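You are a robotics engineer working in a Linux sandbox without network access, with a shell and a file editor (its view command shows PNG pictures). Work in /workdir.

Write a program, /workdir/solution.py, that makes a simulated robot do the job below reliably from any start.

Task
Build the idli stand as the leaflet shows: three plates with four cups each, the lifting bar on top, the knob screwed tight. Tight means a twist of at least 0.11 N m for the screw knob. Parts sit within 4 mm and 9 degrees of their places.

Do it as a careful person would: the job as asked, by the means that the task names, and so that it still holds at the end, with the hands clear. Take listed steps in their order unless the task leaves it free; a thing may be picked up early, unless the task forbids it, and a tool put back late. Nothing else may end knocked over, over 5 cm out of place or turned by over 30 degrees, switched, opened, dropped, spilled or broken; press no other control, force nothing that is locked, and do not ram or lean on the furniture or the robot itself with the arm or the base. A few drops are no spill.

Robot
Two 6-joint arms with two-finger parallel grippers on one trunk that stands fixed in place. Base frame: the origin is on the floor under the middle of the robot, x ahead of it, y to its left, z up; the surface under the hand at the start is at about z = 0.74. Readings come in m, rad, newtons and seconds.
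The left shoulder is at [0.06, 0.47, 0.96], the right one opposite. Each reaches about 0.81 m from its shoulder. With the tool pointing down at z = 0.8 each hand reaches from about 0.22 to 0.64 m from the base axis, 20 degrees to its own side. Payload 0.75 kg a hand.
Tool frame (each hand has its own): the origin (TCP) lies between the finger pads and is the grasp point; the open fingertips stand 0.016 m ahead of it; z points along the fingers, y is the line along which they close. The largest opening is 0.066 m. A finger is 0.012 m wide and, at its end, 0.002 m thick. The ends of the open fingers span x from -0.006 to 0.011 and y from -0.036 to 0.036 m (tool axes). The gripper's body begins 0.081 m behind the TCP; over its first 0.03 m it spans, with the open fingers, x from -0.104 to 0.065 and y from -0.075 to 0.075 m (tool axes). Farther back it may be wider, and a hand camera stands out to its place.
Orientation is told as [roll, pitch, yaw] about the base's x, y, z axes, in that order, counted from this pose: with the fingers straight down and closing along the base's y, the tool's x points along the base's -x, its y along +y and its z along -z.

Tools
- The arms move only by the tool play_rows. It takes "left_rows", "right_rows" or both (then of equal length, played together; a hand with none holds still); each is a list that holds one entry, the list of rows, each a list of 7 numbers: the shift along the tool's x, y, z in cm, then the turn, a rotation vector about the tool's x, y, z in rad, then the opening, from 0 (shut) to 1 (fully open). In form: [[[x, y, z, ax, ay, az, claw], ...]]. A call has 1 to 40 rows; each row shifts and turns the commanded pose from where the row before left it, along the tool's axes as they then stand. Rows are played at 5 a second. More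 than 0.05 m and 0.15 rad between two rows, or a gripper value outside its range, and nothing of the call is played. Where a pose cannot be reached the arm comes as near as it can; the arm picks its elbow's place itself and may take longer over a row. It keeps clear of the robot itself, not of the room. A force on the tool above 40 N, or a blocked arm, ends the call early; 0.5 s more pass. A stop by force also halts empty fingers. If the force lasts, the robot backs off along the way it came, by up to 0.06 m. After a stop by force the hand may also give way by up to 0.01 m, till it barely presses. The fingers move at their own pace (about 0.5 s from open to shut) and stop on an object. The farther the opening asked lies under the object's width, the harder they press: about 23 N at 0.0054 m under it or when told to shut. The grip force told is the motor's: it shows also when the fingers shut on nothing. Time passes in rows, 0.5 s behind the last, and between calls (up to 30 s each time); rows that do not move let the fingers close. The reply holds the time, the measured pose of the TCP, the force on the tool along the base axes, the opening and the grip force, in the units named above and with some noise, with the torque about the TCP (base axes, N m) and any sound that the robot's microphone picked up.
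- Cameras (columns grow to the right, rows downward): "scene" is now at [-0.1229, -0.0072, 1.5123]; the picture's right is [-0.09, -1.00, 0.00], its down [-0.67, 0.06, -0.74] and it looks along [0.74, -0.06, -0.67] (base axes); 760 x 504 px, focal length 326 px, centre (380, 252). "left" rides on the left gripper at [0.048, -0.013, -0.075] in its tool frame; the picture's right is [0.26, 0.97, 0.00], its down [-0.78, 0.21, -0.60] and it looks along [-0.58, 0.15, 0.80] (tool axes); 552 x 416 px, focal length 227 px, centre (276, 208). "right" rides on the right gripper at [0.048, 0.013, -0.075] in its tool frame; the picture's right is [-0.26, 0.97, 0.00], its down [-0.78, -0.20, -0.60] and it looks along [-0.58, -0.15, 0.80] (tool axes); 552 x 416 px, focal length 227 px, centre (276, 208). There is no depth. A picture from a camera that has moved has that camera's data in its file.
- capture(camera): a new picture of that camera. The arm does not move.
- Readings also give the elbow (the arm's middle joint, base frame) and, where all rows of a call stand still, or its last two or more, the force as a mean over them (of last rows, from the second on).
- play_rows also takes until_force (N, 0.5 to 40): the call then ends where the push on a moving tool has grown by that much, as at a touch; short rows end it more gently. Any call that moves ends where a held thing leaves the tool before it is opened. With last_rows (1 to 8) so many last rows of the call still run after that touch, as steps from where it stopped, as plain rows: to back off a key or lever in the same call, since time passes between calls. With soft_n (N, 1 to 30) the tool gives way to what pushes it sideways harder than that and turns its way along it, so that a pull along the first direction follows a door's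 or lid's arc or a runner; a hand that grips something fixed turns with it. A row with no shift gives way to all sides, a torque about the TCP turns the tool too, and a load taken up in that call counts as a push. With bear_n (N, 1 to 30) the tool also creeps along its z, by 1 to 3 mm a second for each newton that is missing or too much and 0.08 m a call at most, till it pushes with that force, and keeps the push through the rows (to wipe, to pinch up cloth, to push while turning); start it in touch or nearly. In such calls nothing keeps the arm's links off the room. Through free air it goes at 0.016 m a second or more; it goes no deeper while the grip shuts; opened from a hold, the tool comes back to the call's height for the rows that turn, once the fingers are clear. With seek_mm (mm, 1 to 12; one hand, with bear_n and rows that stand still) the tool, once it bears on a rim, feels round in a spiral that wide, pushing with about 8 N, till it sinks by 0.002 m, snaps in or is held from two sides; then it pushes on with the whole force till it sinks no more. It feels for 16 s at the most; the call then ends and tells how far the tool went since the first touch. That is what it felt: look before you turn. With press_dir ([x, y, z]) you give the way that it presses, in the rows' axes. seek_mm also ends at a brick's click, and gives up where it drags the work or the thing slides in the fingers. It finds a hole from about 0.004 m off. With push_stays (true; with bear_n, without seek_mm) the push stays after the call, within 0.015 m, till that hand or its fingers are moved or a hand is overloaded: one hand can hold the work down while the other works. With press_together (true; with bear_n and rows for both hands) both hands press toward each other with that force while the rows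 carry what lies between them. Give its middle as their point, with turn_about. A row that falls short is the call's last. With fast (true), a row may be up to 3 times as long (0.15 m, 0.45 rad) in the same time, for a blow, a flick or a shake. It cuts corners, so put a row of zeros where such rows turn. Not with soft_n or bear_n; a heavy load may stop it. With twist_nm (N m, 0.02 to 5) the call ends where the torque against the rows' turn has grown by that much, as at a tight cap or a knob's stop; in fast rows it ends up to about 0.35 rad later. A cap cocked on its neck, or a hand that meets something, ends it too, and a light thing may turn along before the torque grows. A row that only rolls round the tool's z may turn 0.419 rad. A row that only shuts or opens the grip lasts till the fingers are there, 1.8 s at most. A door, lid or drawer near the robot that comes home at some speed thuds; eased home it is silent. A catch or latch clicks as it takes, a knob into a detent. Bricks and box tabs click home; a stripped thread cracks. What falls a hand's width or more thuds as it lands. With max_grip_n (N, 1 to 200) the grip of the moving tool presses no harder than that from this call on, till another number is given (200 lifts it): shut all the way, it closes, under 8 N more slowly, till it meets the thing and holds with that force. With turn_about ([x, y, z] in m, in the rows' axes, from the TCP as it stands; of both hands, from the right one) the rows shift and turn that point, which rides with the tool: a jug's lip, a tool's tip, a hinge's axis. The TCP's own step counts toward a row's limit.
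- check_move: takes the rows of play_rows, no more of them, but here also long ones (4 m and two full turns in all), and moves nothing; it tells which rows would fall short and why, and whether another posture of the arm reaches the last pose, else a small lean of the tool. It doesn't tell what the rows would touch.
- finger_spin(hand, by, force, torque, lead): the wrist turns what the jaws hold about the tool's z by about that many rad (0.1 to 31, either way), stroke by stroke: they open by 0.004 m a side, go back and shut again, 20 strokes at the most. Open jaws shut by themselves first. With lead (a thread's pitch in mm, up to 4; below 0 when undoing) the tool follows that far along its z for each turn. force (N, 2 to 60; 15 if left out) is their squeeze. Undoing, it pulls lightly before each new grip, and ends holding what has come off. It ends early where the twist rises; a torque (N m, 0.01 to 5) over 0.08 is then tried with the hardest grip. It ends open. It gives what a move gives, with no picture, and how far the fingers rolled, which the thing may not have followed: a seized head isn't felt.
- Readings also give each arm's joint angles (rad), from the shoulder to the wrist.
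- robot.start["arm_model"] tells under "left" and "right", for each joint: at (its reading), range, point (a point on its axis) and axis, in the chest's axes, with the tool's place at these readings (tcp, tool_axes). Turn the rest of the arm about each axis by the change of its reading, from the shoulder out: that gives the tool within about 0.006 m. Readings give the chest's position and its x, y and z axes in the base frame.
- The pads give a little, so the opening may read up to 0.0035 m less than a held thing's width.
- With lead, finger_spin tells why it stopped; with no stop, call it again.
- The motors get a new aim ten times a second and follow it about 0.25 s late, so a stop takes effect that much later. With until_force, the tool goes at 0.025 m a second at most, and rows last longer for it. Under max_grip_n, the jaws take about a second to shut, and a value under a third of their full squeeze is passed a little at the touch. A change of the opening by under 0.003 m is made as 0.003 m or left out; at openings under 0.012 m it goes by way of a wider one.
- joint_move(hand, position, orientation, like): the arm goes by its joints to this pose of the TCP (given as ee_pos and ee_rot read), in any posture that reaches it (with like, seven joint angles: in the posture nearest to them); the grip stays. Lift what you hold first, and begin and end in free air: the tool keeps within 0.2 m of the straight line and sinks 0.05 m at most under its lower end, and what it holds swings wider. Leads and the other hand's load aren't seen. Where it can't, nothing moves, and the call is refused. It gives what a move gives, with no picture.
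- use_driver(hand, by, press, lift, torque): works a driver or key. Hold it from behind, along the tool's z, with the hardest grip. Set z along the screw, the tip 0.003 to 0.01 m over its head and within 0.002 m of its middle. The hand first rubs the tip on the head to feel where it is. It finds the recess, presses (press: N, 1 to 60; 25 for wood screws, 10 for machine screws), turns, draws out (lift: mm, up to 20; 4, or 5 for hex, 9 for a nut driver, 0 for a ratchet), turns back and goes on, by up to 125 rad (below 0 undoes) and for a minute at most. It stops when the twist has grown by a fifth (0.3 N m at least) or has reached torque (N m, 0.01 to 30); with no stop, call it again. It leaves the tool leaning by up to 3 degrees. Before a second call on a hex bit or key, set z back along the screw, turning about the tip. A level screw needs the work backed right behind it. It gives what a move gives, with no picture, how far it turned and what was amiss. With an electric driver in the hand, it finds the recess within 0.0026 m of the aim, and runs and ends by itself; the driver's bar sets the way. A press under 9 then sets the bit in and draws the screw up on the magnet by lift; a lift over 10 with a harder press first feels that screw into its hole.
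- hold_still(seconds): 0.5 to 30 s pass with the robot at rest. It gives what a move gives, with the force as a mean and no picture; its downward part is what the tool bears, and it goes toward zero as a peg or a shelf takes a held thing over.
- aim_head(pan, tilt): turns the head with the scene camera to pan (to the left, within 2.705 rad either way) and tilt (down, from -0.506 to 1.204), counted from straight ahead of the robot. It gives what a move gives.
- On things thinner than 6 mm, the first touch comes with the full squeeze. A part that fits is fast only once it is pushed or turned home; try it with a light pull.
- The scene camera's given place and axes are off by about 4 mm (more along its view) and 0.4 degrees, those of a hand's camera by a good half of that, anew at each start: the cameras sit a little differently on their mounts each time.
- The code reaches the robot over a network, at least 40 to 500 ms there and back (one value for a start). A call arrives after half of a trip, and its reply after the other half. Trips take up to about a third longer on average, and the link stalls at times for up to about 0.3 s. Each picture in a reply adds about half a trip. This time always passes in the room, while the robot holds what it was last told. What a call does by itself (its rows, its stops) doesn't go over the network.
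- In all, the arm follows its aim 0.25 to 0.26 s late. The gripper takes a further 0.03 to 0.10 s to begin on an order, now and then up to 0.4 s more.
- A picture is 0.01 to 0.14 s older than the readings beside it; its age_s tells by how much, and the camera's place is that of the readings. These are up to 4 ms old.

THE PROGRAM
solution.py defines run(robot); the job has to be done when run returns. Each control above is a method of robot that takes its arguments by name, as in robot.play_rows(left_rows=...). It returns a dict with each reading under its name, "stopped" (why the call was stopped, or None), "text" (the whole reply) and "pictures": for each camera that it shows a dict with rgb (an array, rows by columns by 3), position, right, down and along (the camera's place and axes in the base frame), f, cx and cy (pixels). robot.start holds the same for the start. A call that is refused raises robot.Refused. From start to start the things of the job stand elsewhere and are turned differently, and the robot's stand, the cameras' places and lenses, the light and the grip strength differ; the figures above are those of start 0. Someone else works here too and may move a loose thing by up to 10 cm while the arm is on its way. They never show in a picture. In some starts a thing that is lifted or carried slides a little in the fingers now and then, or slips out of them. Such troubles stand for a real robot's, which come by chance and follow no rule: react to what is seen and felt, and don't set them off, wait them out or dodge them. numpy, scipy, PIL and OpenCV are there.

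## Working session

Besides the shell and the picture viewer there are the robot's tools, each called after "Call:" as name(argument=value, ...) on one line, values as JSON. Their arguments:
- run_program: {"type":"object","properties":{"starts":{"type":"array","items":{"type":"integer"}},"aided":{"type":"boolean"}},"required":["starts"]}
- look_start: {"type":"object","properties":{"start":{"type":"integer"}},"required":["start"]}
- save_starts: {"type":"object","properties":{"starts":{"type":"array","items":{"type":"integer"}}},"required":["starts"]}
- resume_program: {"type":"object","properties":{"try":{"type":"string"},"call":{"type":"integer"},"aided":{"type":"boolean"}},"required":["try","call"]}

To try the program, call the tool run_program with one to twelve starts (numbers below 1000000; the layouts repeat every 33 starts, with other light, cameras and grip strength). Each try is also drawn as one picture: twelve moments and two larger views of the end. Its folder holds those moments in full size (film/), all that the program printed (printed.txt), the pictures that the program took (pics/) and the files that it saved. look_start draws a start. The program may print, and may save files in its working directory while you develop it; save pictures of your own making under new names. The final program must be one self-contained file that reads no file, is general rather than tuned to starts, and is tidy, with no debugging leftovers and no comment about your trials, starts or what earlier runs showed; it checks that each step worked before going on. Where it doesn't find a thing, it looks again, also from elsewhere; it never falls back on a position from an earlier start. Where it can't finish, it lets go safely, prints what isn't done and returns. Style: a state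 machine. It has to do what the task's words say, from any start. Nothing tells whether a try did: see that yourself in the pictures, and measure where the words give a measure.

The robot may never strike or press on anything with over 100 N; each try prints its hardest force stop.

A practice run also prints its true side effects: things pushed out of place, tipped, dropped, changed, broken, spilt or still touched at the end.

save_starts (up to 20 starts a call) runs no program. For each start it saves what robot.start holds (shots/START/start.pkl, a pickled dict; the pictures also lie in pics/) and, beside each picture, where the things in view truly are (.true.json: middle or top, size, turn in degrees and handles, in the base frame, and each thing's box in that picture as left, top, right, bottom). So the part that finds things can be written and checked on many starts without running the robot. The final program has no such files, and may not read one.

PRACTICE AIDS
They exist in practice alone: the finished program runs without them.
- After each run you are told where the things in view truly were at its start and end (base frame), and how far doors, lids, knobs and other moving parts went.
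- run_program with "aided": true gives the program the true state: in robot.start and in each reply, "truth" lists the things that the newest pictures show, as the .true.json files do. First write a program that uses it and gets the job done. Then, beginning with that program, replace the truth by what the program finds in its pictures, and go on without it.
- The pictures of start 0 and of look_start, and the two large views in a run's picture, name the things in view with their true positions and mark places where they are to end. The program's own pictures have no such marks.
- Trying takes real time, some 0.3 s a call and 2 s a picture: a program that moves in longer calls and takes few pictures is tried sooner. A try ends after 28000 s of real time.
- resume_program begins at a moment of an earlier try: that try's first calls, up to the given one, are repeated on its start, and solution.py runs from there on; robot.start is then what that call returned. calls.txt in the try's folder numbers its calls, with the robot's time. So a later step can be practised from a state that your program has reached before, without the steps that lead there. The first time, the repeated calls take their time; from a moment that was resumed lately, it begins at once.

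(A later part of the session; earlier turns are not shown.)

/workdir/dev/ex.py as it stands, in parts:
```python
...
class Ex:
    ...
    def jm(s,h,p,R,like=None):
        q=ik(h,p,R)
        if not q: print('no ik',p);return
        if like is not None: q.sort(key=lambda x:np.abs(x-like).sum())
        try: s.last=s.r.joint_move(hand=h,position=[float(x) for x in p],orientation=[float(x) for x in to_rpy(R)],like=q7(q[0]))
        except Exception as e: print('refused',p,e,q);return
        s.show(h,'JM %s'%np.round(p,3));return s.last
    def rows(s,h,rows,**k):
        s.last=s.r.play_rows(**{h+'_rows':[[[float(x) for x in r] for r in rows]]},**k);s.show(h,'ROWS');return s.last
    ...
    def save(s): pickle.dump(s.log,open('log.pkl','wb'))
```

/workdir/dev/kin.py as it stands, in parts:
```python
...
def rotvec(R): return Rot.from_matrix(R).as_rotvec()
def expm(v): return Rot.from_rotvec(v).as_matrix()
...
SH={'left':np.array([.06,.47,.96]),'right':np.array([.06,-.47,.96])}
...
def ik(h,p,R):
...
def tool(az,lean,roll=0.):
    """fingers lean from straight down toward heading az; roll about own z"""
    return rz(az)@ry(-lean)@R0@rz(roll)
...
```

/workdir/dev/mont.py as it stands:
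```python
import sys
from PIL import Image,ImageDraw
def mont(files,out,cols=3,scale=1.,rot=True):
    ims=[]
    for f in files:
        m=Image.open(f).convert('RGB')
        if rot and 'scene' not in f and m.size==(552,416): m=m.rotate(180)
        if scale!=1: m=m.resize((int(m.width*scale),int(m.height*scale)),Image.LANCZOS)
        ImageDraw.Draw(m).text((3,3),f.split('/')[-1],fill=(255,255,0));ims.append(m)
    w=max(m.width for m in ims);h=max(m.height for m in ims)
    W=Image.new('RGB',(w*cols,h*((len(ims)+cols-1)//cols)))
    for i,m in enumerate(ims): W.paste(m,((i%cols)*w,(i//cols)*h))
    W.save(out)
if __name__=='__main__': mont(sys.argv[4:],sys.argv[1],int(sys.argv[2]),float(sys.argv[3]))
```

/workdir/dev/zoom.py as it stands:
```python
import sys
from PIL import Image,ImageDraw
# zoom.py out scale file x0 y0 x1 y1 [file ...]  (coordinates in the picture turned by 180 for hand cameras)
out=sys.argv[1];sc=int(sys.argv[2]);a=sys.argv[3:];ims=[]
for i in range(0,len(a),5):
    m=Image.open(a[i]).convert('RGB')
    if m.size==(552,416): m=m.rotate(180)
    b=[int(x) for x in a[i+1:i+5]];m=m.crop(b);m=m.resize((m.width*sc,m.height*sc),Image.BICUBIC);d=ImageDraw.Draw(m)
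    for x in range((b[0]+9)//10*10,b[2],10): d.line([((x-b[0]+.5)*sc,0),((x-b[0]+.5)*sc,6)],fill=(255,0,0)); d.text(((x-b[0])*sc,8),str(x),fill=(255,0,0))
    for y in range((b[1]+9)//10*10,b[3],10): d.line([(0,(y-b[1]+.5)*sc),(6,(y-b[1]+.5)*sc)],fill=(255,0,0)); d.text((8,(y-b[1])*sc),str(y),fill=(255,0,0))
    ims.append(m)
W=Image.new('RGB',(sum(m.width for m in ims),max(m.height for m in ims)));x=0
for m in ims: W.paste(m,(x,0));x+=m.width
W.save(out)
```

Call:
run_program(starts=[0,1,2,3,4,5,6,7,8,9,10,11], aided=true)

```text
start 0: the program ran to its end; ended at 13 s after 9 calls; force stops 0; side effects: none; picture: runs/006_start0/film.png
truly, at the start (base frame, m): idli stand middle [0.528, -0.048, 0.841], turned 83.0 degrees; idli plate middle [0.651, 0.338, 0.774], turned -86.0 degrees; idli cup middle [0.303, -0.21, 0.761], turned 62.0 degrees; idli cup middle [0.367, -0.28, 0.765], turned -90.0 degrees; idli cup middle [0.381, -0.35, 0.765], turned 8.0 degrees; idli cup middle [0.508, -0.191, 0.765], turned -23.0 degrees; idli plate middle [0.573, 0.154, 0.774], turned -79.0 degrees; idli cup middle [0.49, -0.447, 0.756], turned -16.0 degrees; idli cup middle [0.447, -0.362, 0.765], turned -90.0 degrees; idli cup middle [0.47, -0.266, 0.765], turned 169.0 degrees; idli cup middle [0.38, -0.43, 0.756], turned -177.0 degrees; idli plate middle [0.415, 0.38, 0.774], turned -119.0 degrees; idli cup middle [0.527, -0.362, 0.765], turned -90.0 degrees; idli cup middle [0.694, -0.252, 0.756], turned 81.0 degrees; idli cup middle [0.607, -0.28, 0.765], turned -90.0 degrees; idli cup middle [0.749, -0.346, 0.756], turned -20.0 degrees
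truly, at the end (base frame, m): idli stand middle [0.528, -0.048, 0.841], turned 83.0 degrees; idli plate middle [0.651, 0.338, 0.774], turned -86.0 degrees; idli cup middle [0.303, -0.21, 0.761], turned 62.0 degrees; idli cup middle [0.367, -0.28, 0.765], turned -90.0 degrees; idli cup middle [0.381, -0.35, 0.765], turned 8.0 degrees; idli cup middle [0.508, -0.191, 0.765], turned -23.0 degrees; idli plate middle [0.573, 0.154, 0.774], turned -79.0 degrees; idli cup middle [0.49, -0.447, 0.756], turned -16.0 degrees; idli cup middle [0.447, -0.362, 0.765], turned -90.0 degrees; idli cup middle [0.47, -0.266, 0.765], turned 169.0 degrees; idli cup middle [0.38, -0.43, 0.756], turned -177.0 degrees; idli plate middle [0.415, 0.38, 0.774], turned -119.0 degrees; idli cup middle [0.527, -0.362, 0.765], turned -90.0 degrees; idli cup middle [0.694, -0.252, 0.756], turned 81.0 degrees; idli cup middle [0.607, -0.28, 0.765], turned -90.0 degrees; idli cup middle [0.749, -0.346, 0.756], turned -20.0 degrees

start 1: the program ran to its end; ended at 13 s after 9 calls; force stops 0; side effects: none; picture: runs/006_start1/film.png
truly, at the start (base frame, m): idli stand middle [0.471, 0.005, 0.841], turned -102.0 degrees; idli plate middle [0.578, 0.417, 0.774], turned -139.0 degrees; idli cup middle [0.317, -0.148, 0.765], turned -90.0 degrees; idli cup middle [0.501, -0.24, 0.765], turned 125.0 degrees; idli cup middle [0.317, -0.403, 0.756], turned 10.0 degrees; idli cup middle [0.39, -0.325, 0.765], turned 88.0 degrees; idli plate middle [0.523, 0.204, 0.774], turned -79.0 degrees; idli cup middle [0.397, -0.23, 0.765], turned -90.0 degrees; idli cup middle [0.459, -0.318, 0.765], turned -71.0 degrees; idli cup middle [0.492, -0.141, 0.765], turned -157.0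 degrees; idli cup middle [0.4, -0.401, 0.756], turned 132.0 degrees; idli plate middle [0.351, 0.376, 0.774], turned -68.0 degrees; idli cup middle [0.492, -0.4, 0.756], turned 70.0 degrees; idli cup middle [0.614, -0.039, 0.756], turned 146.0 degrees; idli cup middle [0.629, -0.246, 0.756], turned -18.0 degrees; idli cup middle [0.574, -0.38, 0.761], turned -34.0 degrees
truly, at the end (base frame, m): idli stand middle [0.471, 0.005, 0.841], turned -102.0 degrees; idli plate middle [0.578, 0.417, 0.774], turned -139.0 degrees; idli cup middle [0.317, -0.148, 0.765], turned -90.0 degrees; idli cup middle [0.501, -0.24, 0.765], turned 125.0 degrees; idli cup middle [0.317, -0.403, 0.756], turned 10.0 degrees; idli cup middle [0.39, -0.325, 0.765], turned 88.0 degrees; idli plate middle [0.523, 0.204, 0.774], turned -79.0 degrees; idli cup middle [0.397, -0.23, 0.765], turned -90.0 degrees; idli cup middle [0.459, -0.318, 0.765], turned -71.0 degrees; idli cup middle [0.492, -0.141, 0.765], turned -157.0 degrees; idli cup middle [0.4, -0.401, 0.756], turned 132.0 degrees; idli plate middle [0.351, 0.376, 0.774], turned -68.0 degrees; idli cup middle [0.492, -0.4, 0.756], turned 70.0 degrees; idli cup middle [0.614, -0.039, 0.756], turned 146.0 degrees; idli cup middle [0.629, -0.246, 0.756], turned -18.0 degrees; idli cup middle [0.574, -0.38, 0.761], turned -34.0 degrees

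start 2: the program ran to its end; ended at 11 s after 9 calls; force stops 0; side effects: none; picture: runs/006_start2/film.png
truly, at the start (base frame, m): idli stand middle [0.453, -0.045, 0.841], turned -84.0 degrees; idli plate middle [0.523, 0.326, 0.774], turned -90.0 degrees; idli cup middle [0.328, -0.196, 0.765], turned 83.0 degrees; idli cup middle [0.291, -0.316, 0.765], turned -22.0 degrees; idli cup middle [0.36, -0.459, 0.756], turned -38.0 degrees; idli cup middle [0.506, -0.451, 0.756], turned 75.0 degrees; idli plate middle [0.523, 0.154, 0.774], turned -79.0 degrees; idli cup middle [0.397, -0.28, 0.765], turned -90.0 degrees; idli cup middle [0.284, -0.422, 0.76], turned 1.0 degrees; idli cup middle [0.435, -0.209, 0.765], turned 47.0 degrees; idli cup middle [0.399, -0.385, 0.765], turned -1.0 degrees; idli plate middle [0.351, 0.326, 0.774], turned -68.0 degrees; idli cup middle [0.495, -0.362, 0.765], turned 99.0 degrees; idli cup middle [0.579, -0.078, 0.756], turned -119.0 degrees; idli cup middle [0.642, -0.281, 0.756], turned 25.0 degrees; idli cup middle [0.648, -0.459, 0.756], turned -13.0 degrees
truly, at the end (base frame, m): idli stand middle [0.453, -0.045, 0.841], turned -84.0 degrees; idli plate middle [0.523, 0.326, 0.774], turned -90.0 degrees; idli cup middle [0.328, -0.196, 0.765], turned 83.0 degrees; idli cup middle [0.291, -0.316, 0.765], turned -22.0 degrees; idli cup middle [0.36, -0.459, 0.756], turned -38.0 degrees; idli cup middle [0.506, -0.451, 0.756], turned 75.0 degrees; idli plate middle [0.523, 0.154, 0.774], turned -79.0 degrees; idli cup middle [0.397, -0.28, 0.765], turned -90.0 degrees; idli cup middle [0.284, -0.422, 0.76], turned 1.0 degrees; idli cup middle [0.435, -0.209, 0.765], turned 47.0 degrees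; idli cup middle [0.399, -0.385, 0.765], turned -1.0 degrees; idli plate middle [0.351, 0.326, 0.774], turned -68.0 degrees; idli cup middle [0.495, -0.362, 0.765], turned 99.0 degrees; idli cup middle [0.579, -0.078, 0.756], turned -119.0 degrees; idli cup middle [0.642, -0.281, 0.756], turned 25.0 degrees; idli cup middle [0.648, -0.459, 0.756], turned -13.0 degrees

start 3: the program ran to its end; ended at 14 s after 9 calls; force stops 0; side effects: none; picture: runs/006_start3/film.png
truly, at the start (base frame, m): idli stand middle [0.461, 0.012, 0.841], turned -14.0 degrees; idli plate middle [0.566, 0.428, 0.774], turned 99.0 degrees; idli cup middle [0.317, -0.148, 0.765], turned -90.0 degrees; idli cup middle [0.289, -0.24, 0.765], turned 96.0 degrees; idli cup middle [0.294, -0.338, 0.765], turned 1.0 degrees; idli cup middle [0.426, -0.397, 0.756], turned 105.0 degrees; idli plate middle [0.523, 0.204, 0.774], turned -79.0 degrees; idli cup middle [0.397, -0.23, 0.765], turned -90.0 degrees; idli cup middle [0.397, -0.312, 0.765], turned -90.0 degrees; idli cup middle [0.499, -0.151, 0.765], turned -23.0 degrees; idli cup middle [0.498, -0.229, 0.765], turned 73.0 degrees; idli plate middle [0.351, 0.376, 0.774], turned -68.0 degrees; idli cup middle [0.507, -0.389, 0.756], turned 23.0 degrees; idli cup middle [0.589, -0.045, 0.756], turned -8.0 degrees; idli cup middle [0.586, -0.212, 0.765], turned -55.0 degrees; idli cup middle [0.598, -0.373, 0.756], turned -68.0 degrees
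truly, at the end (base frame, m): idli stand middle [0.461, 0.012, 0.841], turned -14.0 degrees; idli plate middle [0.566, 0.428, 0.774], turned 99.0 degrees; idli cup middle [0.317, -0.148, 0.765], turned -90.0 degrees; idli cup middle [0.289, -0.24, 0.765], turned 96.0 degrees; idli cup middle [0.294, -0.338, 0.765], turned 1.0 degrees; idli cup middle [0.426, -0.397, 0.756], turned 105.0 degrees; idli plate middle [0.523, 0.204, 0.774], turned -79.0 degrees; idli cup middle [0.397, -0.23, 0.765], turned -90.0 degrees; idli cup middle [0.397, -0.312, 0.765], turned -90.0 degrees; idli cup middle [0.499, -0.151, 0.765], turned -23.0 degrees; idli cup middle [0.498, -0.229, 0.765], turned 73.0 degrees; idli plate middle [0.351, 0.376, 0.774], turned -68.0 degrees; idli cup middle [0.507, -0.389, 0.756], turned 23.0 degrees; idli cup middle [0.589, -0.045, 0.756], turned -8.0 degrees; idli cup middle [0.586, -0.212, 0.765], turned -55.0 degrees; idli cup middle [0.598, -0.373, 0.756], turned -68.0 degrees

start 4: the program ran to its end; ended at 10 s after 9 calls; force stops 0; side effects: none; picture: runs/006_start4/film.png
truly, at the start (base frame, m): idli stand middle [0.417, 0.012, 0.841], turned 171.0 degrees; idli plate middle [0.567, 0.402, 0.774], turned 99.0 degrees; idli cup middle [0.308, -0.151, 0.765], turned -89.0 degrees; idli cup middle [0.28, -0.236, 0.765], turned -163.0 degrees; idli cup middle [0.484, -0.23, 0.765], turned -176.0 degrees; idli cup middle [0.388, -0.15, 0.765], turned -89.0 degrees; idli plate middle [0.523, 0.204, 0.774], turned -79.0 degrees; idli cup middle [0.376, -0.313, 0.765], turned 168.0 degrees; idli cup middle [0.469, -0.404, 0.756], turned 79.0 degrees; idli cup middle [0.468, -0.149, 0.765], turned -89.0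 degrees; idli cup middle [0.352, -0.407, 0.756], turned -14.0 degrees; idli plate middle [0.351, 0.376, 0.774], turned -68.0 degrees; idli cup middle [0.47, -0.313, 0.765], turned -89.0 degrees; idli cup middle [0.586, -0.144, 0.765], turned 170.0 degrees; idli cup middle [0.615, -0.221, 0.756], turned 102.0 degrees; idli cup middle [0.706, -0.299, 0.756], turned -169.0 degrees
truly, at the end (base frame, m): idli stand middle [0.417, 0.012, 0.841], turned 171.0 degrees; idli plate middle [0.567, 0.402, 0.774], turned 99.0 degrees; idli cup middle [0.308, -0.151, 0.765], turned -89.0 degrees; idli cup middle [0.28, -0.236, 0.765], turned -163.0 degrees; idli cup middle [0.484, -0.23, 0.765], turned -176.0 degrees; idli cup middle [0.388, -0.15, 0.765], turned -89.0 degrees; idli plate middle [0.523, 0.204, 0.774], turned -79.0 degrees; idli cup middle [0.376, -0.313, 0.765], turned 168.0 degrees; idli cup middle [0.469, -0.404, 0.756], turned 79.0 degrees; idli cup middle [0.468, -0.149, 0.765], turned -89.0 degrees; idli cup middle [0.352, -0.407, 0.756], turned -14.0 degrees; idli plate middle [0.351, 0.376, 0.774], turned -68.0 degrees; idli cup middle [0.47, -0.313, 0.765], turned -89.0 degrees; idli cup middle [0.586, -0.144, 0.765], turned 170.0 degrees; idli cup middle [0.615, -0.221, 0.756], turned 102.0 degrees; idli cup middle [0.706, -0.299, 0.756], turned -169.0 degrees

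start 5: the program ran to its end; ended at 10 s after 9 calls; force stops 0; side effects: none; picture: runs/006_start5/film.png
truly, at the start (base frame, m): idli stand middle [0.475, -0.048, 0.841], turned -159.0 degrees; idli plate middle [0.608, 0.359, 0.774], turned -93.0 degrees; idli cup middle [0.337, -0.191, 0.765], turned 12.0 degrees; idli cup middle [0.3, -0.298, 0.761], turned 112.0 degrees; idli cup middle [0.446, -0.455, 0.756], turned 4.0 degrees; idli cup middle [0.447, -0.198, 0.765], turned -90.0 degrees; idli plate middle [0.573, 0.154, 0.774], turned -79.0 degrees; idli cup middle [0.349, -0.389, 0.765], turned 5.0 degrees; idli cup middle [0.447, -0.362, 0.765], turned -90.0 degrees; idli cup middle [0.527, -0.198, 0.765], turned -90.0 degrees; idli cup middle [0.54, -0.306, 0.765], turned -2.0 degrees; idli plate middle [0.401, 0.326, 0.774], turned -68.0 degrees; idli cup middle [0.53, -0.388, 0.765], turned 96.0 degrees; idli cup middle [0.663, -0.103, 0.756], turned 29.0 degrees; idli cup middle [0.643, -0.271, 0.765], turned 1.0 degrees; idli cup middle [0.621, -0.402, 0.765], turned -120.0 degrees
truly, at the end (base frame, m): idli stand middle [0.475, -0.048, 0.841], turned -159.0 degrees; idli plate middle [0.608, 0.359, 0.774], turned -93.0 degrees; idli cup middle [0.337, -0.191, 0.765], turned 12.0 degrees; idli cup middle [0.3, -0.298, 0.761], turned 112.0 degrees; idli cup middle [0.446, -0.455, 0.756], turned 4.0 degrees; idli cup middle [0.447, -0.198, 0.765], turned -90.0 degrees; idli plate middle [0.573, 0.154, 0.774], turned -79.0 degrees; idli cup middle [0.349, -0.389, 0.765], turned 5.0 degrees; idli cup middle [0.447, -0.362, 0.765], turned -90.0 degrees; idli cup middle [0.527, -0.198, 0.765], turned -90.0 degrees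; idli cup middle [0.54, -0.306, 0.765], turned -2.0 degrees; idli plate middle [0.401, 0.326, 0.774], turned -68.0 degrees; idli cup middle [0.53, -0.388, 0.765], turned 96.0 degrees; idli cup middle [0.663, -0.103, 0.756], turned 29.0 degrees; idli cup middle [0.643, -0.271, 0.765], turned 1.0 degrees; idli cup middle [0.621, -0.402, 0.765], turned -120.0 degrees

start 6: the program ran to its end; ended at 13 s after 9 calls; force stops 0; side effects: none; picture: runs/006_start6/film.png
truly, at the start (base frame, m): idli stand middle [0.577, -0.035, 0.841], turned 7.0 degrees; idli plate middle [0.656, 0.416, 0.773], turned 6.0 degrees; idli cup middle [0.386, -0.204, 0.765], turned 161.0 degrees; idli cup middle [0.393, -0.283, 0.765], turned -75.0 degrees; idli cup middle [0.378, -0.439, 0.756], turned -33.0 degrees; idli cup middle [0.497, -0.198, 0.765], turned -90.0 degrees; idli plate middle [0.623, 0.154, 0.774], turned -79.0 degrees; idli cup middle [0.512, -0.335, 0.765], turned 5.0 degrees; idli cup middle [0.501, -0.448, 0.756], turned 121.0 degrees; idli cup middle [0.586, -0.452, 0.756], turned -164.0 degrees; idli cup middle [0.574, -0.244, 0.765], turned -147.0 degrees; idli plate middle [0.461, 0.354, 0.774], turned 169.0 degrees; idli cup middle [0.577, -0.362, 0.765], turned -90.0 degrees; idli cup middle [0.613, -0.161, 0.765], turned -15.0 degrees; idli cup middle [0.757, -0.299, 0.756], turned -155.0 degrees; idli cup middle [0.669, -0.358, 0.765], turned -117.0 degrees
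truly, at the end (base frame, m): idli stand middle [0.577, -0.035, 0.841], turned 7.0 degrees; idli plate middle [0.656, 0.416, 0.773], turned 6.0 degrees; idli cup middle [0.386, -0.204, 0.765], turned 161.0 degrees; idli cup middle [0.393, -0.283, 0.765], turned -75.0 degrees; idli cup middle [0.378, -0.439, 0.756], turned -33.0 degrees; idli cup middle [0.497, -0.198, 0.765], turned -90.0 degrees; idli plate middle [0.623, 0.154, 0.774], turned -79.0 degrees; idli cup middle [0.512, -0.335, 0.765], turned 5.0 degrees; idli cup middle [0.501, -0.448, 0.756], turned 121.0 degrees; idli cup middle [0.586, -0.452, 0.756], turned -164.0 degrees; idli cup middle [0.574, -0.244, 0.765], turned -147.0 degrees; idli plate middle [0.461, 0.354, 0.774], turned 169.0 degrees; idli cup middle [0.577, -0.362, 0.765], turned -90.0 degrees; idli cup middle [0.613, -0.161, 0.765], turned -15.0 degrees; idli cup middle [0.757, -0.299, 0.756], turned -155.0 degrees; idli cup middle [0.669, -0.358, 0.765], turned -117.0 degrees

start 7: the program ran to its end; ended at 13 s after 9 calls; force stops 0; side effects: none; picture: runs/006_start7/film.png
truly, at the start (base frame, m): idli stand middle [0.409, -0.086, 0.841], turned -81.0 degrees; idli plate middle [0.575, 0.294, 0.774], turned -178.0 degrees; idli cup middle [0.316, -0.263, 0.765], turned -91.0 degrees; idli cup middle [0.453, -0.49, 0.756], turned -50.0 degrees; idli cup middle [0.295, -0.462, 0.765], turned -16.0 degrees; idli cup middle [0.396, -0.264, 0.765], turned -91.0 degrees; idli plate middle [0.526, 0.099, 0.774], turned -81.0 degrees; idli cup middle [0.395, -0.346, 0.765], turned -91.0 degrees; idli cup middle [0.394, -0.428, 0.765], turned -91.0 degrees; idli cup middle [0.486, -0.258, 0.765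], turned -89.0 degrees; idli cup middle [0.294, -0.348, 0.765], turned 152.0 degrees; idli plate middle [0.361, 0.277, 0.774], turned -70.0 degrees; idli cup middle [0.477, -0.367, 0.765], turned -141.0 degrees; idli cup middle [0.59, -0.135, 0.756], turned 109.0 degrees; idli cup middle [0.565, -0.331, 0.765], turned 34.0 degrees; idli cup middle [0.56, -0.5, 0.756], turned -63.0 degrees
truly, at the end (base frame, m): idli stand middle [0.409, -0.086, 0.841], turned -81.0 degrees; idli plate middle [0.575, 0.294, 0.774], turned -178.0 degrees; idli cup middle [0.316, -0.263, 0.765], turned -91.0 degrees; idli cup middle [0.453, -0.49, 0.756], turned -50.0 degrees; idli cup middle [0.295, -0.462, 0.765], turned -16.0 degrees; idli cup middle [0.396, -0.264, 0.765], turned -91.0 degrees; idli plate middle [0.526, 0.099, 0.774], turned -81.0 degrees; idli cup middle [0.395, -0.346, 0.765], turned -91.0 degrees; idli cup middle [0.394, -0.428, 0.765], turned -91.0 degrees; idli cup middle [0.486, -0.258, 0.765], turned -89.0 degrees; idli cup middle [0.294, -0.348, 0.765], turned 152.0 degrees; idli plate middle [0.361, 0.277, 0.774], turned -70.0 degrees; idli cup middle [0.477, -0.367, 0.765], turned -141.0 degrees; idli cup middle [0.59, -0.135, 0.756], turned 109.0 degrees; idli cup middle [0.565, -0.331, 0.765], turned 34.0 degrees; idli cup middle [0.56, -0.5, 0.756], turned -63.0 degrees

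start 8: the program ran to its end; ended at 12 s after 9 calls; force stops 0; side effects: none; picture: runs/006_start8/film.png
truly, at the start (base frame, m): idli stand middle [0.432, 0.006, 0.841], turned -92.0 degrees; idli plate middle [0.529, 0.362, 0.774], turned -95.0 degrees; idli cup middle [0.462, -0.305, 0.765], turned -5.0 degrees; idli cup middle [0.317, -0.23, 0.765], turned -90.0 degrees; idli cup middle [0.294, -0.321, 0.765], turned 33.0 degrees; idli cup middle [0.397, -0.148, 0.765], turned -90.0 degrees; idli plate middle [0.515, 0.19, 0.774], turned -84.0 degrees; idli cup middle [0.397, -0.23, 0.765], turned -90.0 degrees; idli cup middle [0.397, -0.312, 0.765], turned -90.0 degrees; idli cup middle [0.477, -0.148, 0.765], turned -90.0 degrees; idli cup middle [0.477, -0.23, 0.765], turned -90.0 degrees; idli plate middle [0.358, 0.376, 0.774], turned -73.0 degrees; idli cup middle [0.345, -0.407, 0.756], turned 149.0 degrees; idli cup middle [0.565, -0.055, 0.756], turned -145.0 degrees; idli cup middle [0.57, -0.25, 0.765], turned 139.0 degrees; idli cup middle [0.571, -0.391, 0.756], turned -6.0 degrees
truly, at the end (base frame, m): idli stand middle [0.432, 0.006, 0.841], turned -92.0 degrees; idli plate middle [0.529, 0.362, 0.774], turned -95.0 degrees; idli cup middle [0.462, -0.305, 0.765], turned -5.0 degrees; idli cup middle [0.317, -0.23, 0.765], turned -90.0 degrees; idli cup middle [0.294, -0.321, 0.765], turned 33.0 degrees; idli cup middle [0.397, -0.148, 0.765], turned -90.0 degrees; idli plate middle [0.515, 0.19, 0.774], turned -84.0 degrees; idli cup middle [0.397, -0.23, 0.765], turned -90.0 degrees; idli cup middle [0.397, -0.312, 0.765], turned -90.0 degrees; idli cup middle [0.477, -0.148, 0.765], turned -90.0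 degrees; idli cup middle [0.477, -0.23, 0.765], turned -90.0 degrees; idli plate middle [0.358, 0.376, 0.774], turned -73.0 degrees; idli cup middle [0.345, -0.407, 0.756], turned 149.0 degrees; idli cup middle [0.565, -0.055, 0.756], turned -145.0 degrees; idli cup middle [0.57, -0.25, 0.765], turned 139.0 degrees; idli cup middle [0.571, -0.391, 0.756], turned -6.0 degrees

start 9: the program ran to its end; ended at 12 s after 9 calls; force stops 0; side effects: none; picture: runs/006_start9/film.png
truly, at the start (base frame, m): idli stand middle [0.521, -0.046, 0.841], turned 86.0 degrees; idli plate middle [0.637, 0.381, 0.774], turned 160.0 degrees; idli cup middle [0.447, -0.321, 0.765], turned -39.0 degrees; idli cup middle [0.302, -0.193, 0.761], turned -99.0 degrees; idli cup middle [0.367, -0.362, 0.765], turned -90.0 degrees; idli cup middle [0.449, -0.216, 0.765], turned 132.0 degrees; idli plate middle [0.581, 0.147, 0.774], turned -79.0 degrees; idli cup middle [0.339, -0.446, 0.756], turned -44.0 degrees; idli cup middle [0.523, -0.446, 0.756], turned -180.0 degrees; idli cup middle [0.555, -0.195, 0.765], turned 175.0 degrees; idli cup middle [0.534, -0.287, 0.765], turned -105.0 degrees; idli plate middle [0.409, 0.319, 0.774], turned -68.0 degrees; idli cup middle [0.303, -0.29, 0.761], turned -14.0 degrees; idli cup middle [0.635, -0.199, 0.765], turned -11.0 degrees; idli cup middle [0.607, -0.28, 0.765], turned -90.0 degrees; idli cup middle [0.671, -0.445, 0.756], turned 100.0 degrees
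truly, at the end (base frame, m): idli stand middle [0.521, -0.046, 0.841], turned 86.0 degrees; idli plate middle [0.637, 0.381, 0.774], turned 160.0 degrees; idli cup middle [0.447, -0.321, 0.765], turned -39.0 degrees; idli cup middle [0.302, -0.193, 0.761], turned -99.0 degrees; idli cup middle [0.367, -0.362, 0.765], turned -90.0 degrees; idli cup middle [0.449, -0.216, 0.765], turned 132.0 degrees; idli plate middle [0.581, 0.147, 0.774], turned -79.0 degrees; idli cup middle [0.339, -0.446, 0.756], turned -44.0 degrees; idli cup middle [0.523, -0.446, 0.756], turned -180.0 degrees; idli cup middle [0.555, -0.195, 0.765], turned 175.0 degrees; idli cup middle [0.534, -0.287, 0.765], turned -105.0 degrees; idli plate middle [0.409, 0.319, 0.774], turned -68.0 degrees; idli cup middle [0.303, -0.29, 0.761], turned -14.0 degrees; idli cup middle [0.635, -0.199, 0.765], turned -11.0 degrees; idli cup middle [0.607, -0.28, 0.765], turned -90.0 degrees; idli cup middle [0.671, -0.445, 0.756], turned 100.0 degrees

start 10: the program ran to its end; ended at 14 s after 9 calls; force stops 0; side effects: none; picture: runs/006_start10/film.png
truly, at the start (base frame, m): idli stand middle [0.532, -0.032, 0.841], turned -89.0 degrees; idli plate middle [0.645, 0.387, 0.774], turned -68.0 degrees; idli cup middle [0.377, -0.21, 0.765], turned 177.0 degrees; idli cup middle [0.367, -0.28, 0.765], turned -90.0 degrees; idli cup middle [0.45, -0.353, 0.765], turned 27.0 degrees; idli cup middle [0.447, -0.198, 0.765], turned -90.0 degrees; idli plate middle [0.607, 0.178, 0.774], turned 77.0 degrees; idli cup middle [0.543, -0.252, 0.765], turned 33.0 degrees; idli cup middle [0.349, -0.446, 0.756], turned -108.0 degrees; idli cup middle [0.337, -0.356, 0.765],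 turned 77.0 degrees; idli cup middle [0.525, -0.446, 0.756], turned -145.0 degrees; idli plate middle [0.437, 0.403, 0.774], turned -84.0 degrees; idli cup middle [0.439, -0.456, 0.756], turned -98.0 degrees; idli cup middle [0.607, -0.164, 0.765], turned 114.0 degrees; idli cup middle [0.671, -0.286, 0.756], turned -127.0 degrees; idli cup middle [0.731, -0.384, 0.756], turned -143.0 degrees
truly, at the end (base frame, m): idli stand middle [0.532, -0.032, 0.841], turned -89.0 degrees; idli plate middle [0.645, 0.387, 0.774], turned -68.0 degrees; idli cup middle [0.377, -0.21, 0.765], turned 177.0 degrees; idli cup middle [0.367, -0.28, 0.765], turned -90.0 degrees; idli cup middle [0.45, -0.353, 0.765], turned 27.0 degrees; idli cup middle [0.447, -0.198, 0.765], turned -90.0 degrees; idli plate middle [0.607, 0.178, 0.774], turned 77.0 degrees; idli cup middle [0.543, -0.252, 0.765], turned 33.0 degrees; idli cup middle [0.349, -0.446, 0.756], turned -108.0 degrees; idli cup middle [0.337, -0.356, 0.765], turned 77.0 degrees; idli cup middle [0.525, -0.446, 0.756], turned -145.0 degrees; idli plate middle [0.437, 0.403, 0.774], turned -84.0 degrees; idli cup middle [0.439, -0.456, 0.756], turned -98.0 degrees; idli cup middle [0.607, -0.164, 0.765], turned 114.0 degrees; idli cup middle [0.671, -0.286, 0.756], turned -127.0 degrees; idli cup middle [0.731, -0.384, 0.756], turned -143.0 degrees

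start 11: the program ran to its end; ended at 11 s after 9 calls; force stops 0; side effects: none; picture: runs/006_start11/film.png
truly, at the start (base frame, m): idli stand middle [0.412, 0.013, 0.841], turned -103.0 degrees; idli plate middle [0.523, 0.376, 0.774], turned -90.0 degrees; idli cup middle [0.317, -0.148, 0.765], turned -90.0 degrees; idli cup middle [0.366, -0.387, 0.756], turned 58.0 degrees; idli cup middle [0.278, -0.33, 0.765], turned 16.0 degrees; idli cup middle [0.397, -0.148, 0.765], turned -90.0 degrees; idli plate middle [0.523, 0.204, 0.774], turned -79.0 degrees; idli cup middle [0.404, -0.267, 0.765], turned -119.0 degrees; idli cup middle [0.446, -0.408, 0.756], turned -148.0 degrees; idli cup middle [0.477, -0.148, 0.765], turned -90.0 degrees; idli cup middle [0.477, -0.23, 0.765], turned -90.0 degrees; idli plate middle [0.325, 0.358, 0.774], turned 100.0 degrees; idli cup middle [0.293, -0.233, 0.765], turned -150.0 degrees; idli cup middle [0.587, -0.129, 0.765], turned 171.0 degrees; idli cup middle [0.624, -0.216, 0.761], turned -49.0 degrees; idli cup middle [0.588, -0.382, 0.761], turned -160.0 degrees
truly, at the end (base frame, m): idli stand middle [0.412, 0.013, 0.841], turned -103.0 degrees; idli plate middle [0.523, 0.376, 0.774], turned -90.0 degrees; idli cup middle [0.317, -0.148, 0.765], turned -90.0 degrees; idli cup middle [0.366, -0.387, 0.756], turned 58.0 degrees; idli cup middle [0.278, -0.33, 0.765], turned 16.0 degrees; idli cup middle [0.397, -0.148, 0.765], turned -90.0 degrees; idli plate middle [0.523, 0.204, 0.774], turned -79.0 degrees; idli cup middle [0.404, -0.267, 0.765], turned -119.0 degrees; idli cup middle [0.446, -0.408, 0.756], turned -148.0 degrees; idli cup middle [0.477, -0.148, 0.765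], turned -90.0 degrees; idli cup middle [0.477, -0.23, 0.765], turned -90.0 degrees; idli plate middle [0.325, 0.358, 0.774], turned 100.0 degrees; idli cup middle [0.293, -0.233, 0.765], turned -150.0 degrees; idli cup middle [0.587, -0.129, 0.765], turned 171.0 degrees; idli cup middle [0.624, -0.216, 0.761], turned -49.0 degrees; idli cup middle [0.588, -0.382, 0.761], turned -160.0 degrees
```

```bash
cd /workdir; ls runs
```

```text
003_start11
004_start11
005_start0
006_start0
006_start1
006_start10
006_start11
006_start2
006_start3
006_start4
006_start5
006_start6
006_start7
006_start8
006_start9
```

```bash
cd /workdir; python3 -c "
from PIL import Image
import glob
ims=[Image.open(sorted(glob.glob(f'runs/006_start{i}/pics/*_scene.png'))[-1]).crop((150,150,650,390)) for i in range(12)]
W=Image.new('RGB',(1500,960))
for i,m in enumerate(ims): W.paste(m,((i%3)*500,(i//3)*240))
W.save('tmp/m0.png')
ims=[Image.open(f'shots/{i}/pics/000_scene.png').crop((150,120,600,390)) for i in range(12,32)]
W=Image.new('RGB',(1800,1350))
for i,m in enumerate(ims): W.paste(m,((i%4)*450,(i//4)*270))
W.save('tmp/m1.png')
"
```

```text
(no output)
```

View /workdir/tmp/m0.png

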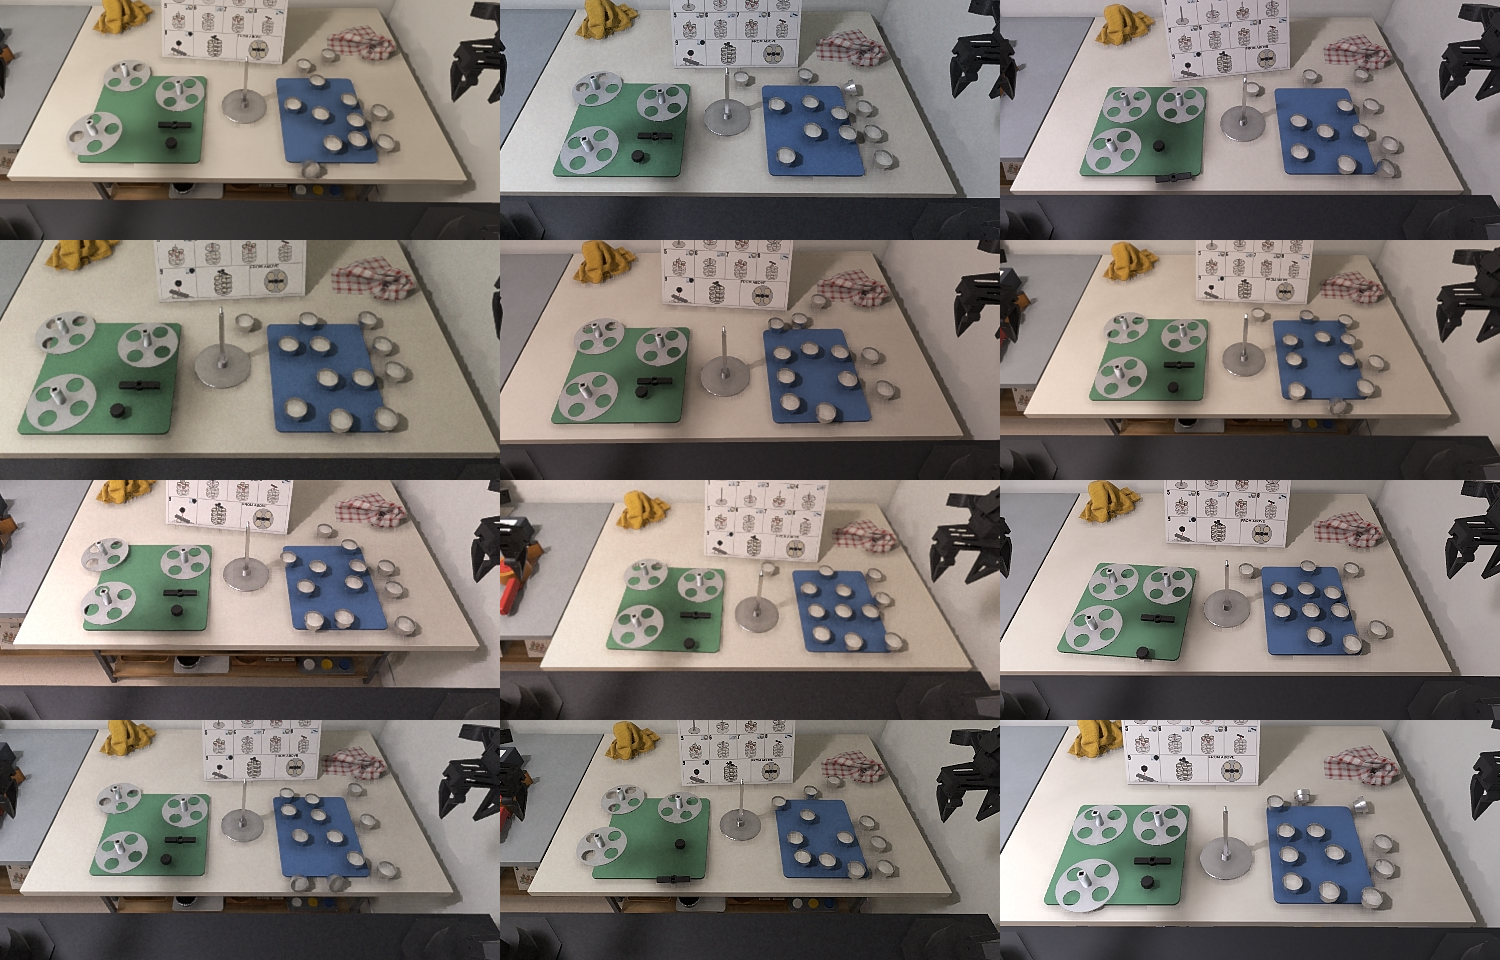

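View /workdir/tmp/m1.png

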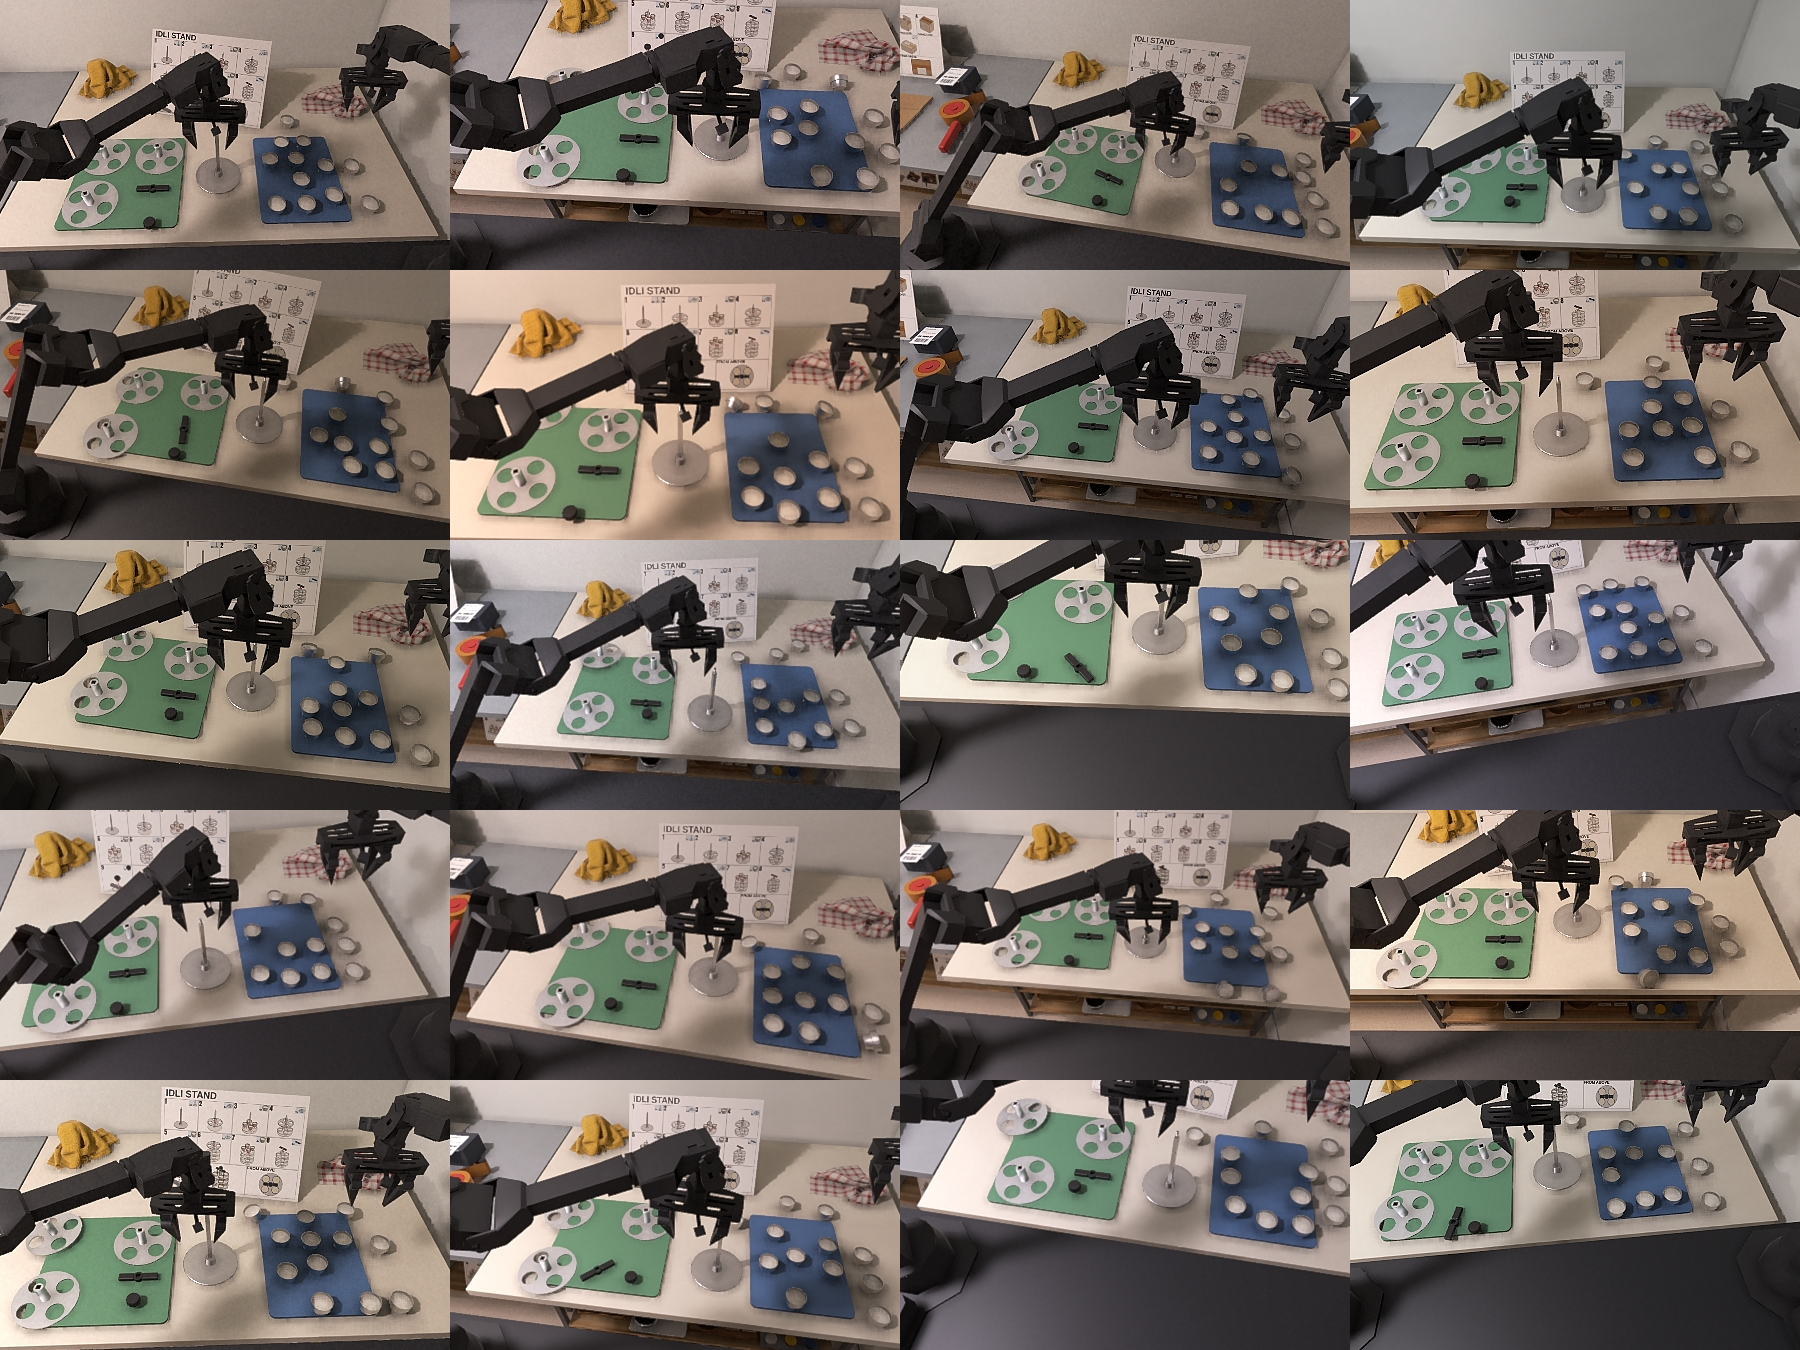

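```bash
cd /workdir
cat > solution.py <<'E'
import sys,os,pickle,time
sys.path.insert(0,'/workdir/dev')
from ex import *
def run(robot):
    e=Ex(robot);e.show=lambda *a:None
    e.rows('left',[[1,0,-3,0,0,0,1]]*3)
    rng=np.random.default_rng(int(robot.start['right_ee_pos'][0]*1e4))
    cmd={};data=[]
    for h,s in(('left',1),('right',-1)):
        p,R=np.array([.33,.35*s,1.05]),tool(-.3*s,.3);e.jm(h,p,R);cmd[h]=(p,R)
    def line(h,p1,R1,n):
        p,R=cmd[h];rv=rotvec(R.T@R1)/n;rows=[];dp=(p1-p)/n
        for i in range(n):
            rows.append([*(100*R.T@dp),*rv,1]);p=p+dp;R=R@expm(rv)
        cmd[h]=(p,R);return [[[float(x) for x in r] for r in rows]]
    for k in range(120):
        tg={}
        for h,s in(('left',1),('right',-1)):
            while True:
                if k%4==0:
                    p=np.array([rng.uniform(.28,.62),s*rng.uniform(.17,.42),rng.uniform(.9,1.05)]);az=np.arctan2(*(p-SH[h])[1::-1])
                    R=tool(az+rng.uniform(-.9,.9),rng.uniform(-.3,.9),rng.uniform(-.5,.5))
                else:
                    sc=rng.choice([.1,.3,1.]);p=cmd[h][0]+sc*rng.normal(0,.02,3);R=cmd[h][1]@expm(sc*rng.normal(0,.06,3))
                q=ik(h,p,R)
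                if q and q[0][2]>.45 and q[0][4]>.4 and q[0][4]<2.05 and abs(q[0][3])<1.5 and p[2]>.89 and s*p[1]>.15 and s*p[1]<.44 and p[0]<.63: break
            tg[h]=(p,R)
        n=max(2,*[int(max(np.linalg.norm(tg[h][0]-cmd[h][0])/.03,np.linalg.norm(rotvec(cmd[h][1].T@tg[h][1]))/.12))+1 for h in tg])
        r=robot.play_rows(left_rows=line('left',*tg['left'],n),right_rows=line('right',*tg['right'],n));e.last=r
        data.append(dict(cmd=dict(cmd),r={k:v for k,v in r.items() if k not in('truth','pictures')}))
        if r['stopped']: print(k,r['stopped']);break
        if k%20==19:
            r=robot.hold_still(seconds=2.);data.append(dict(cmd=dict(cmd),r={k:v for k,v in r.items() if k not in('truth','pictures')}))
    pickle.dump(data,open('servo.pkl','wb'))
E
```

```text
(no output)
```

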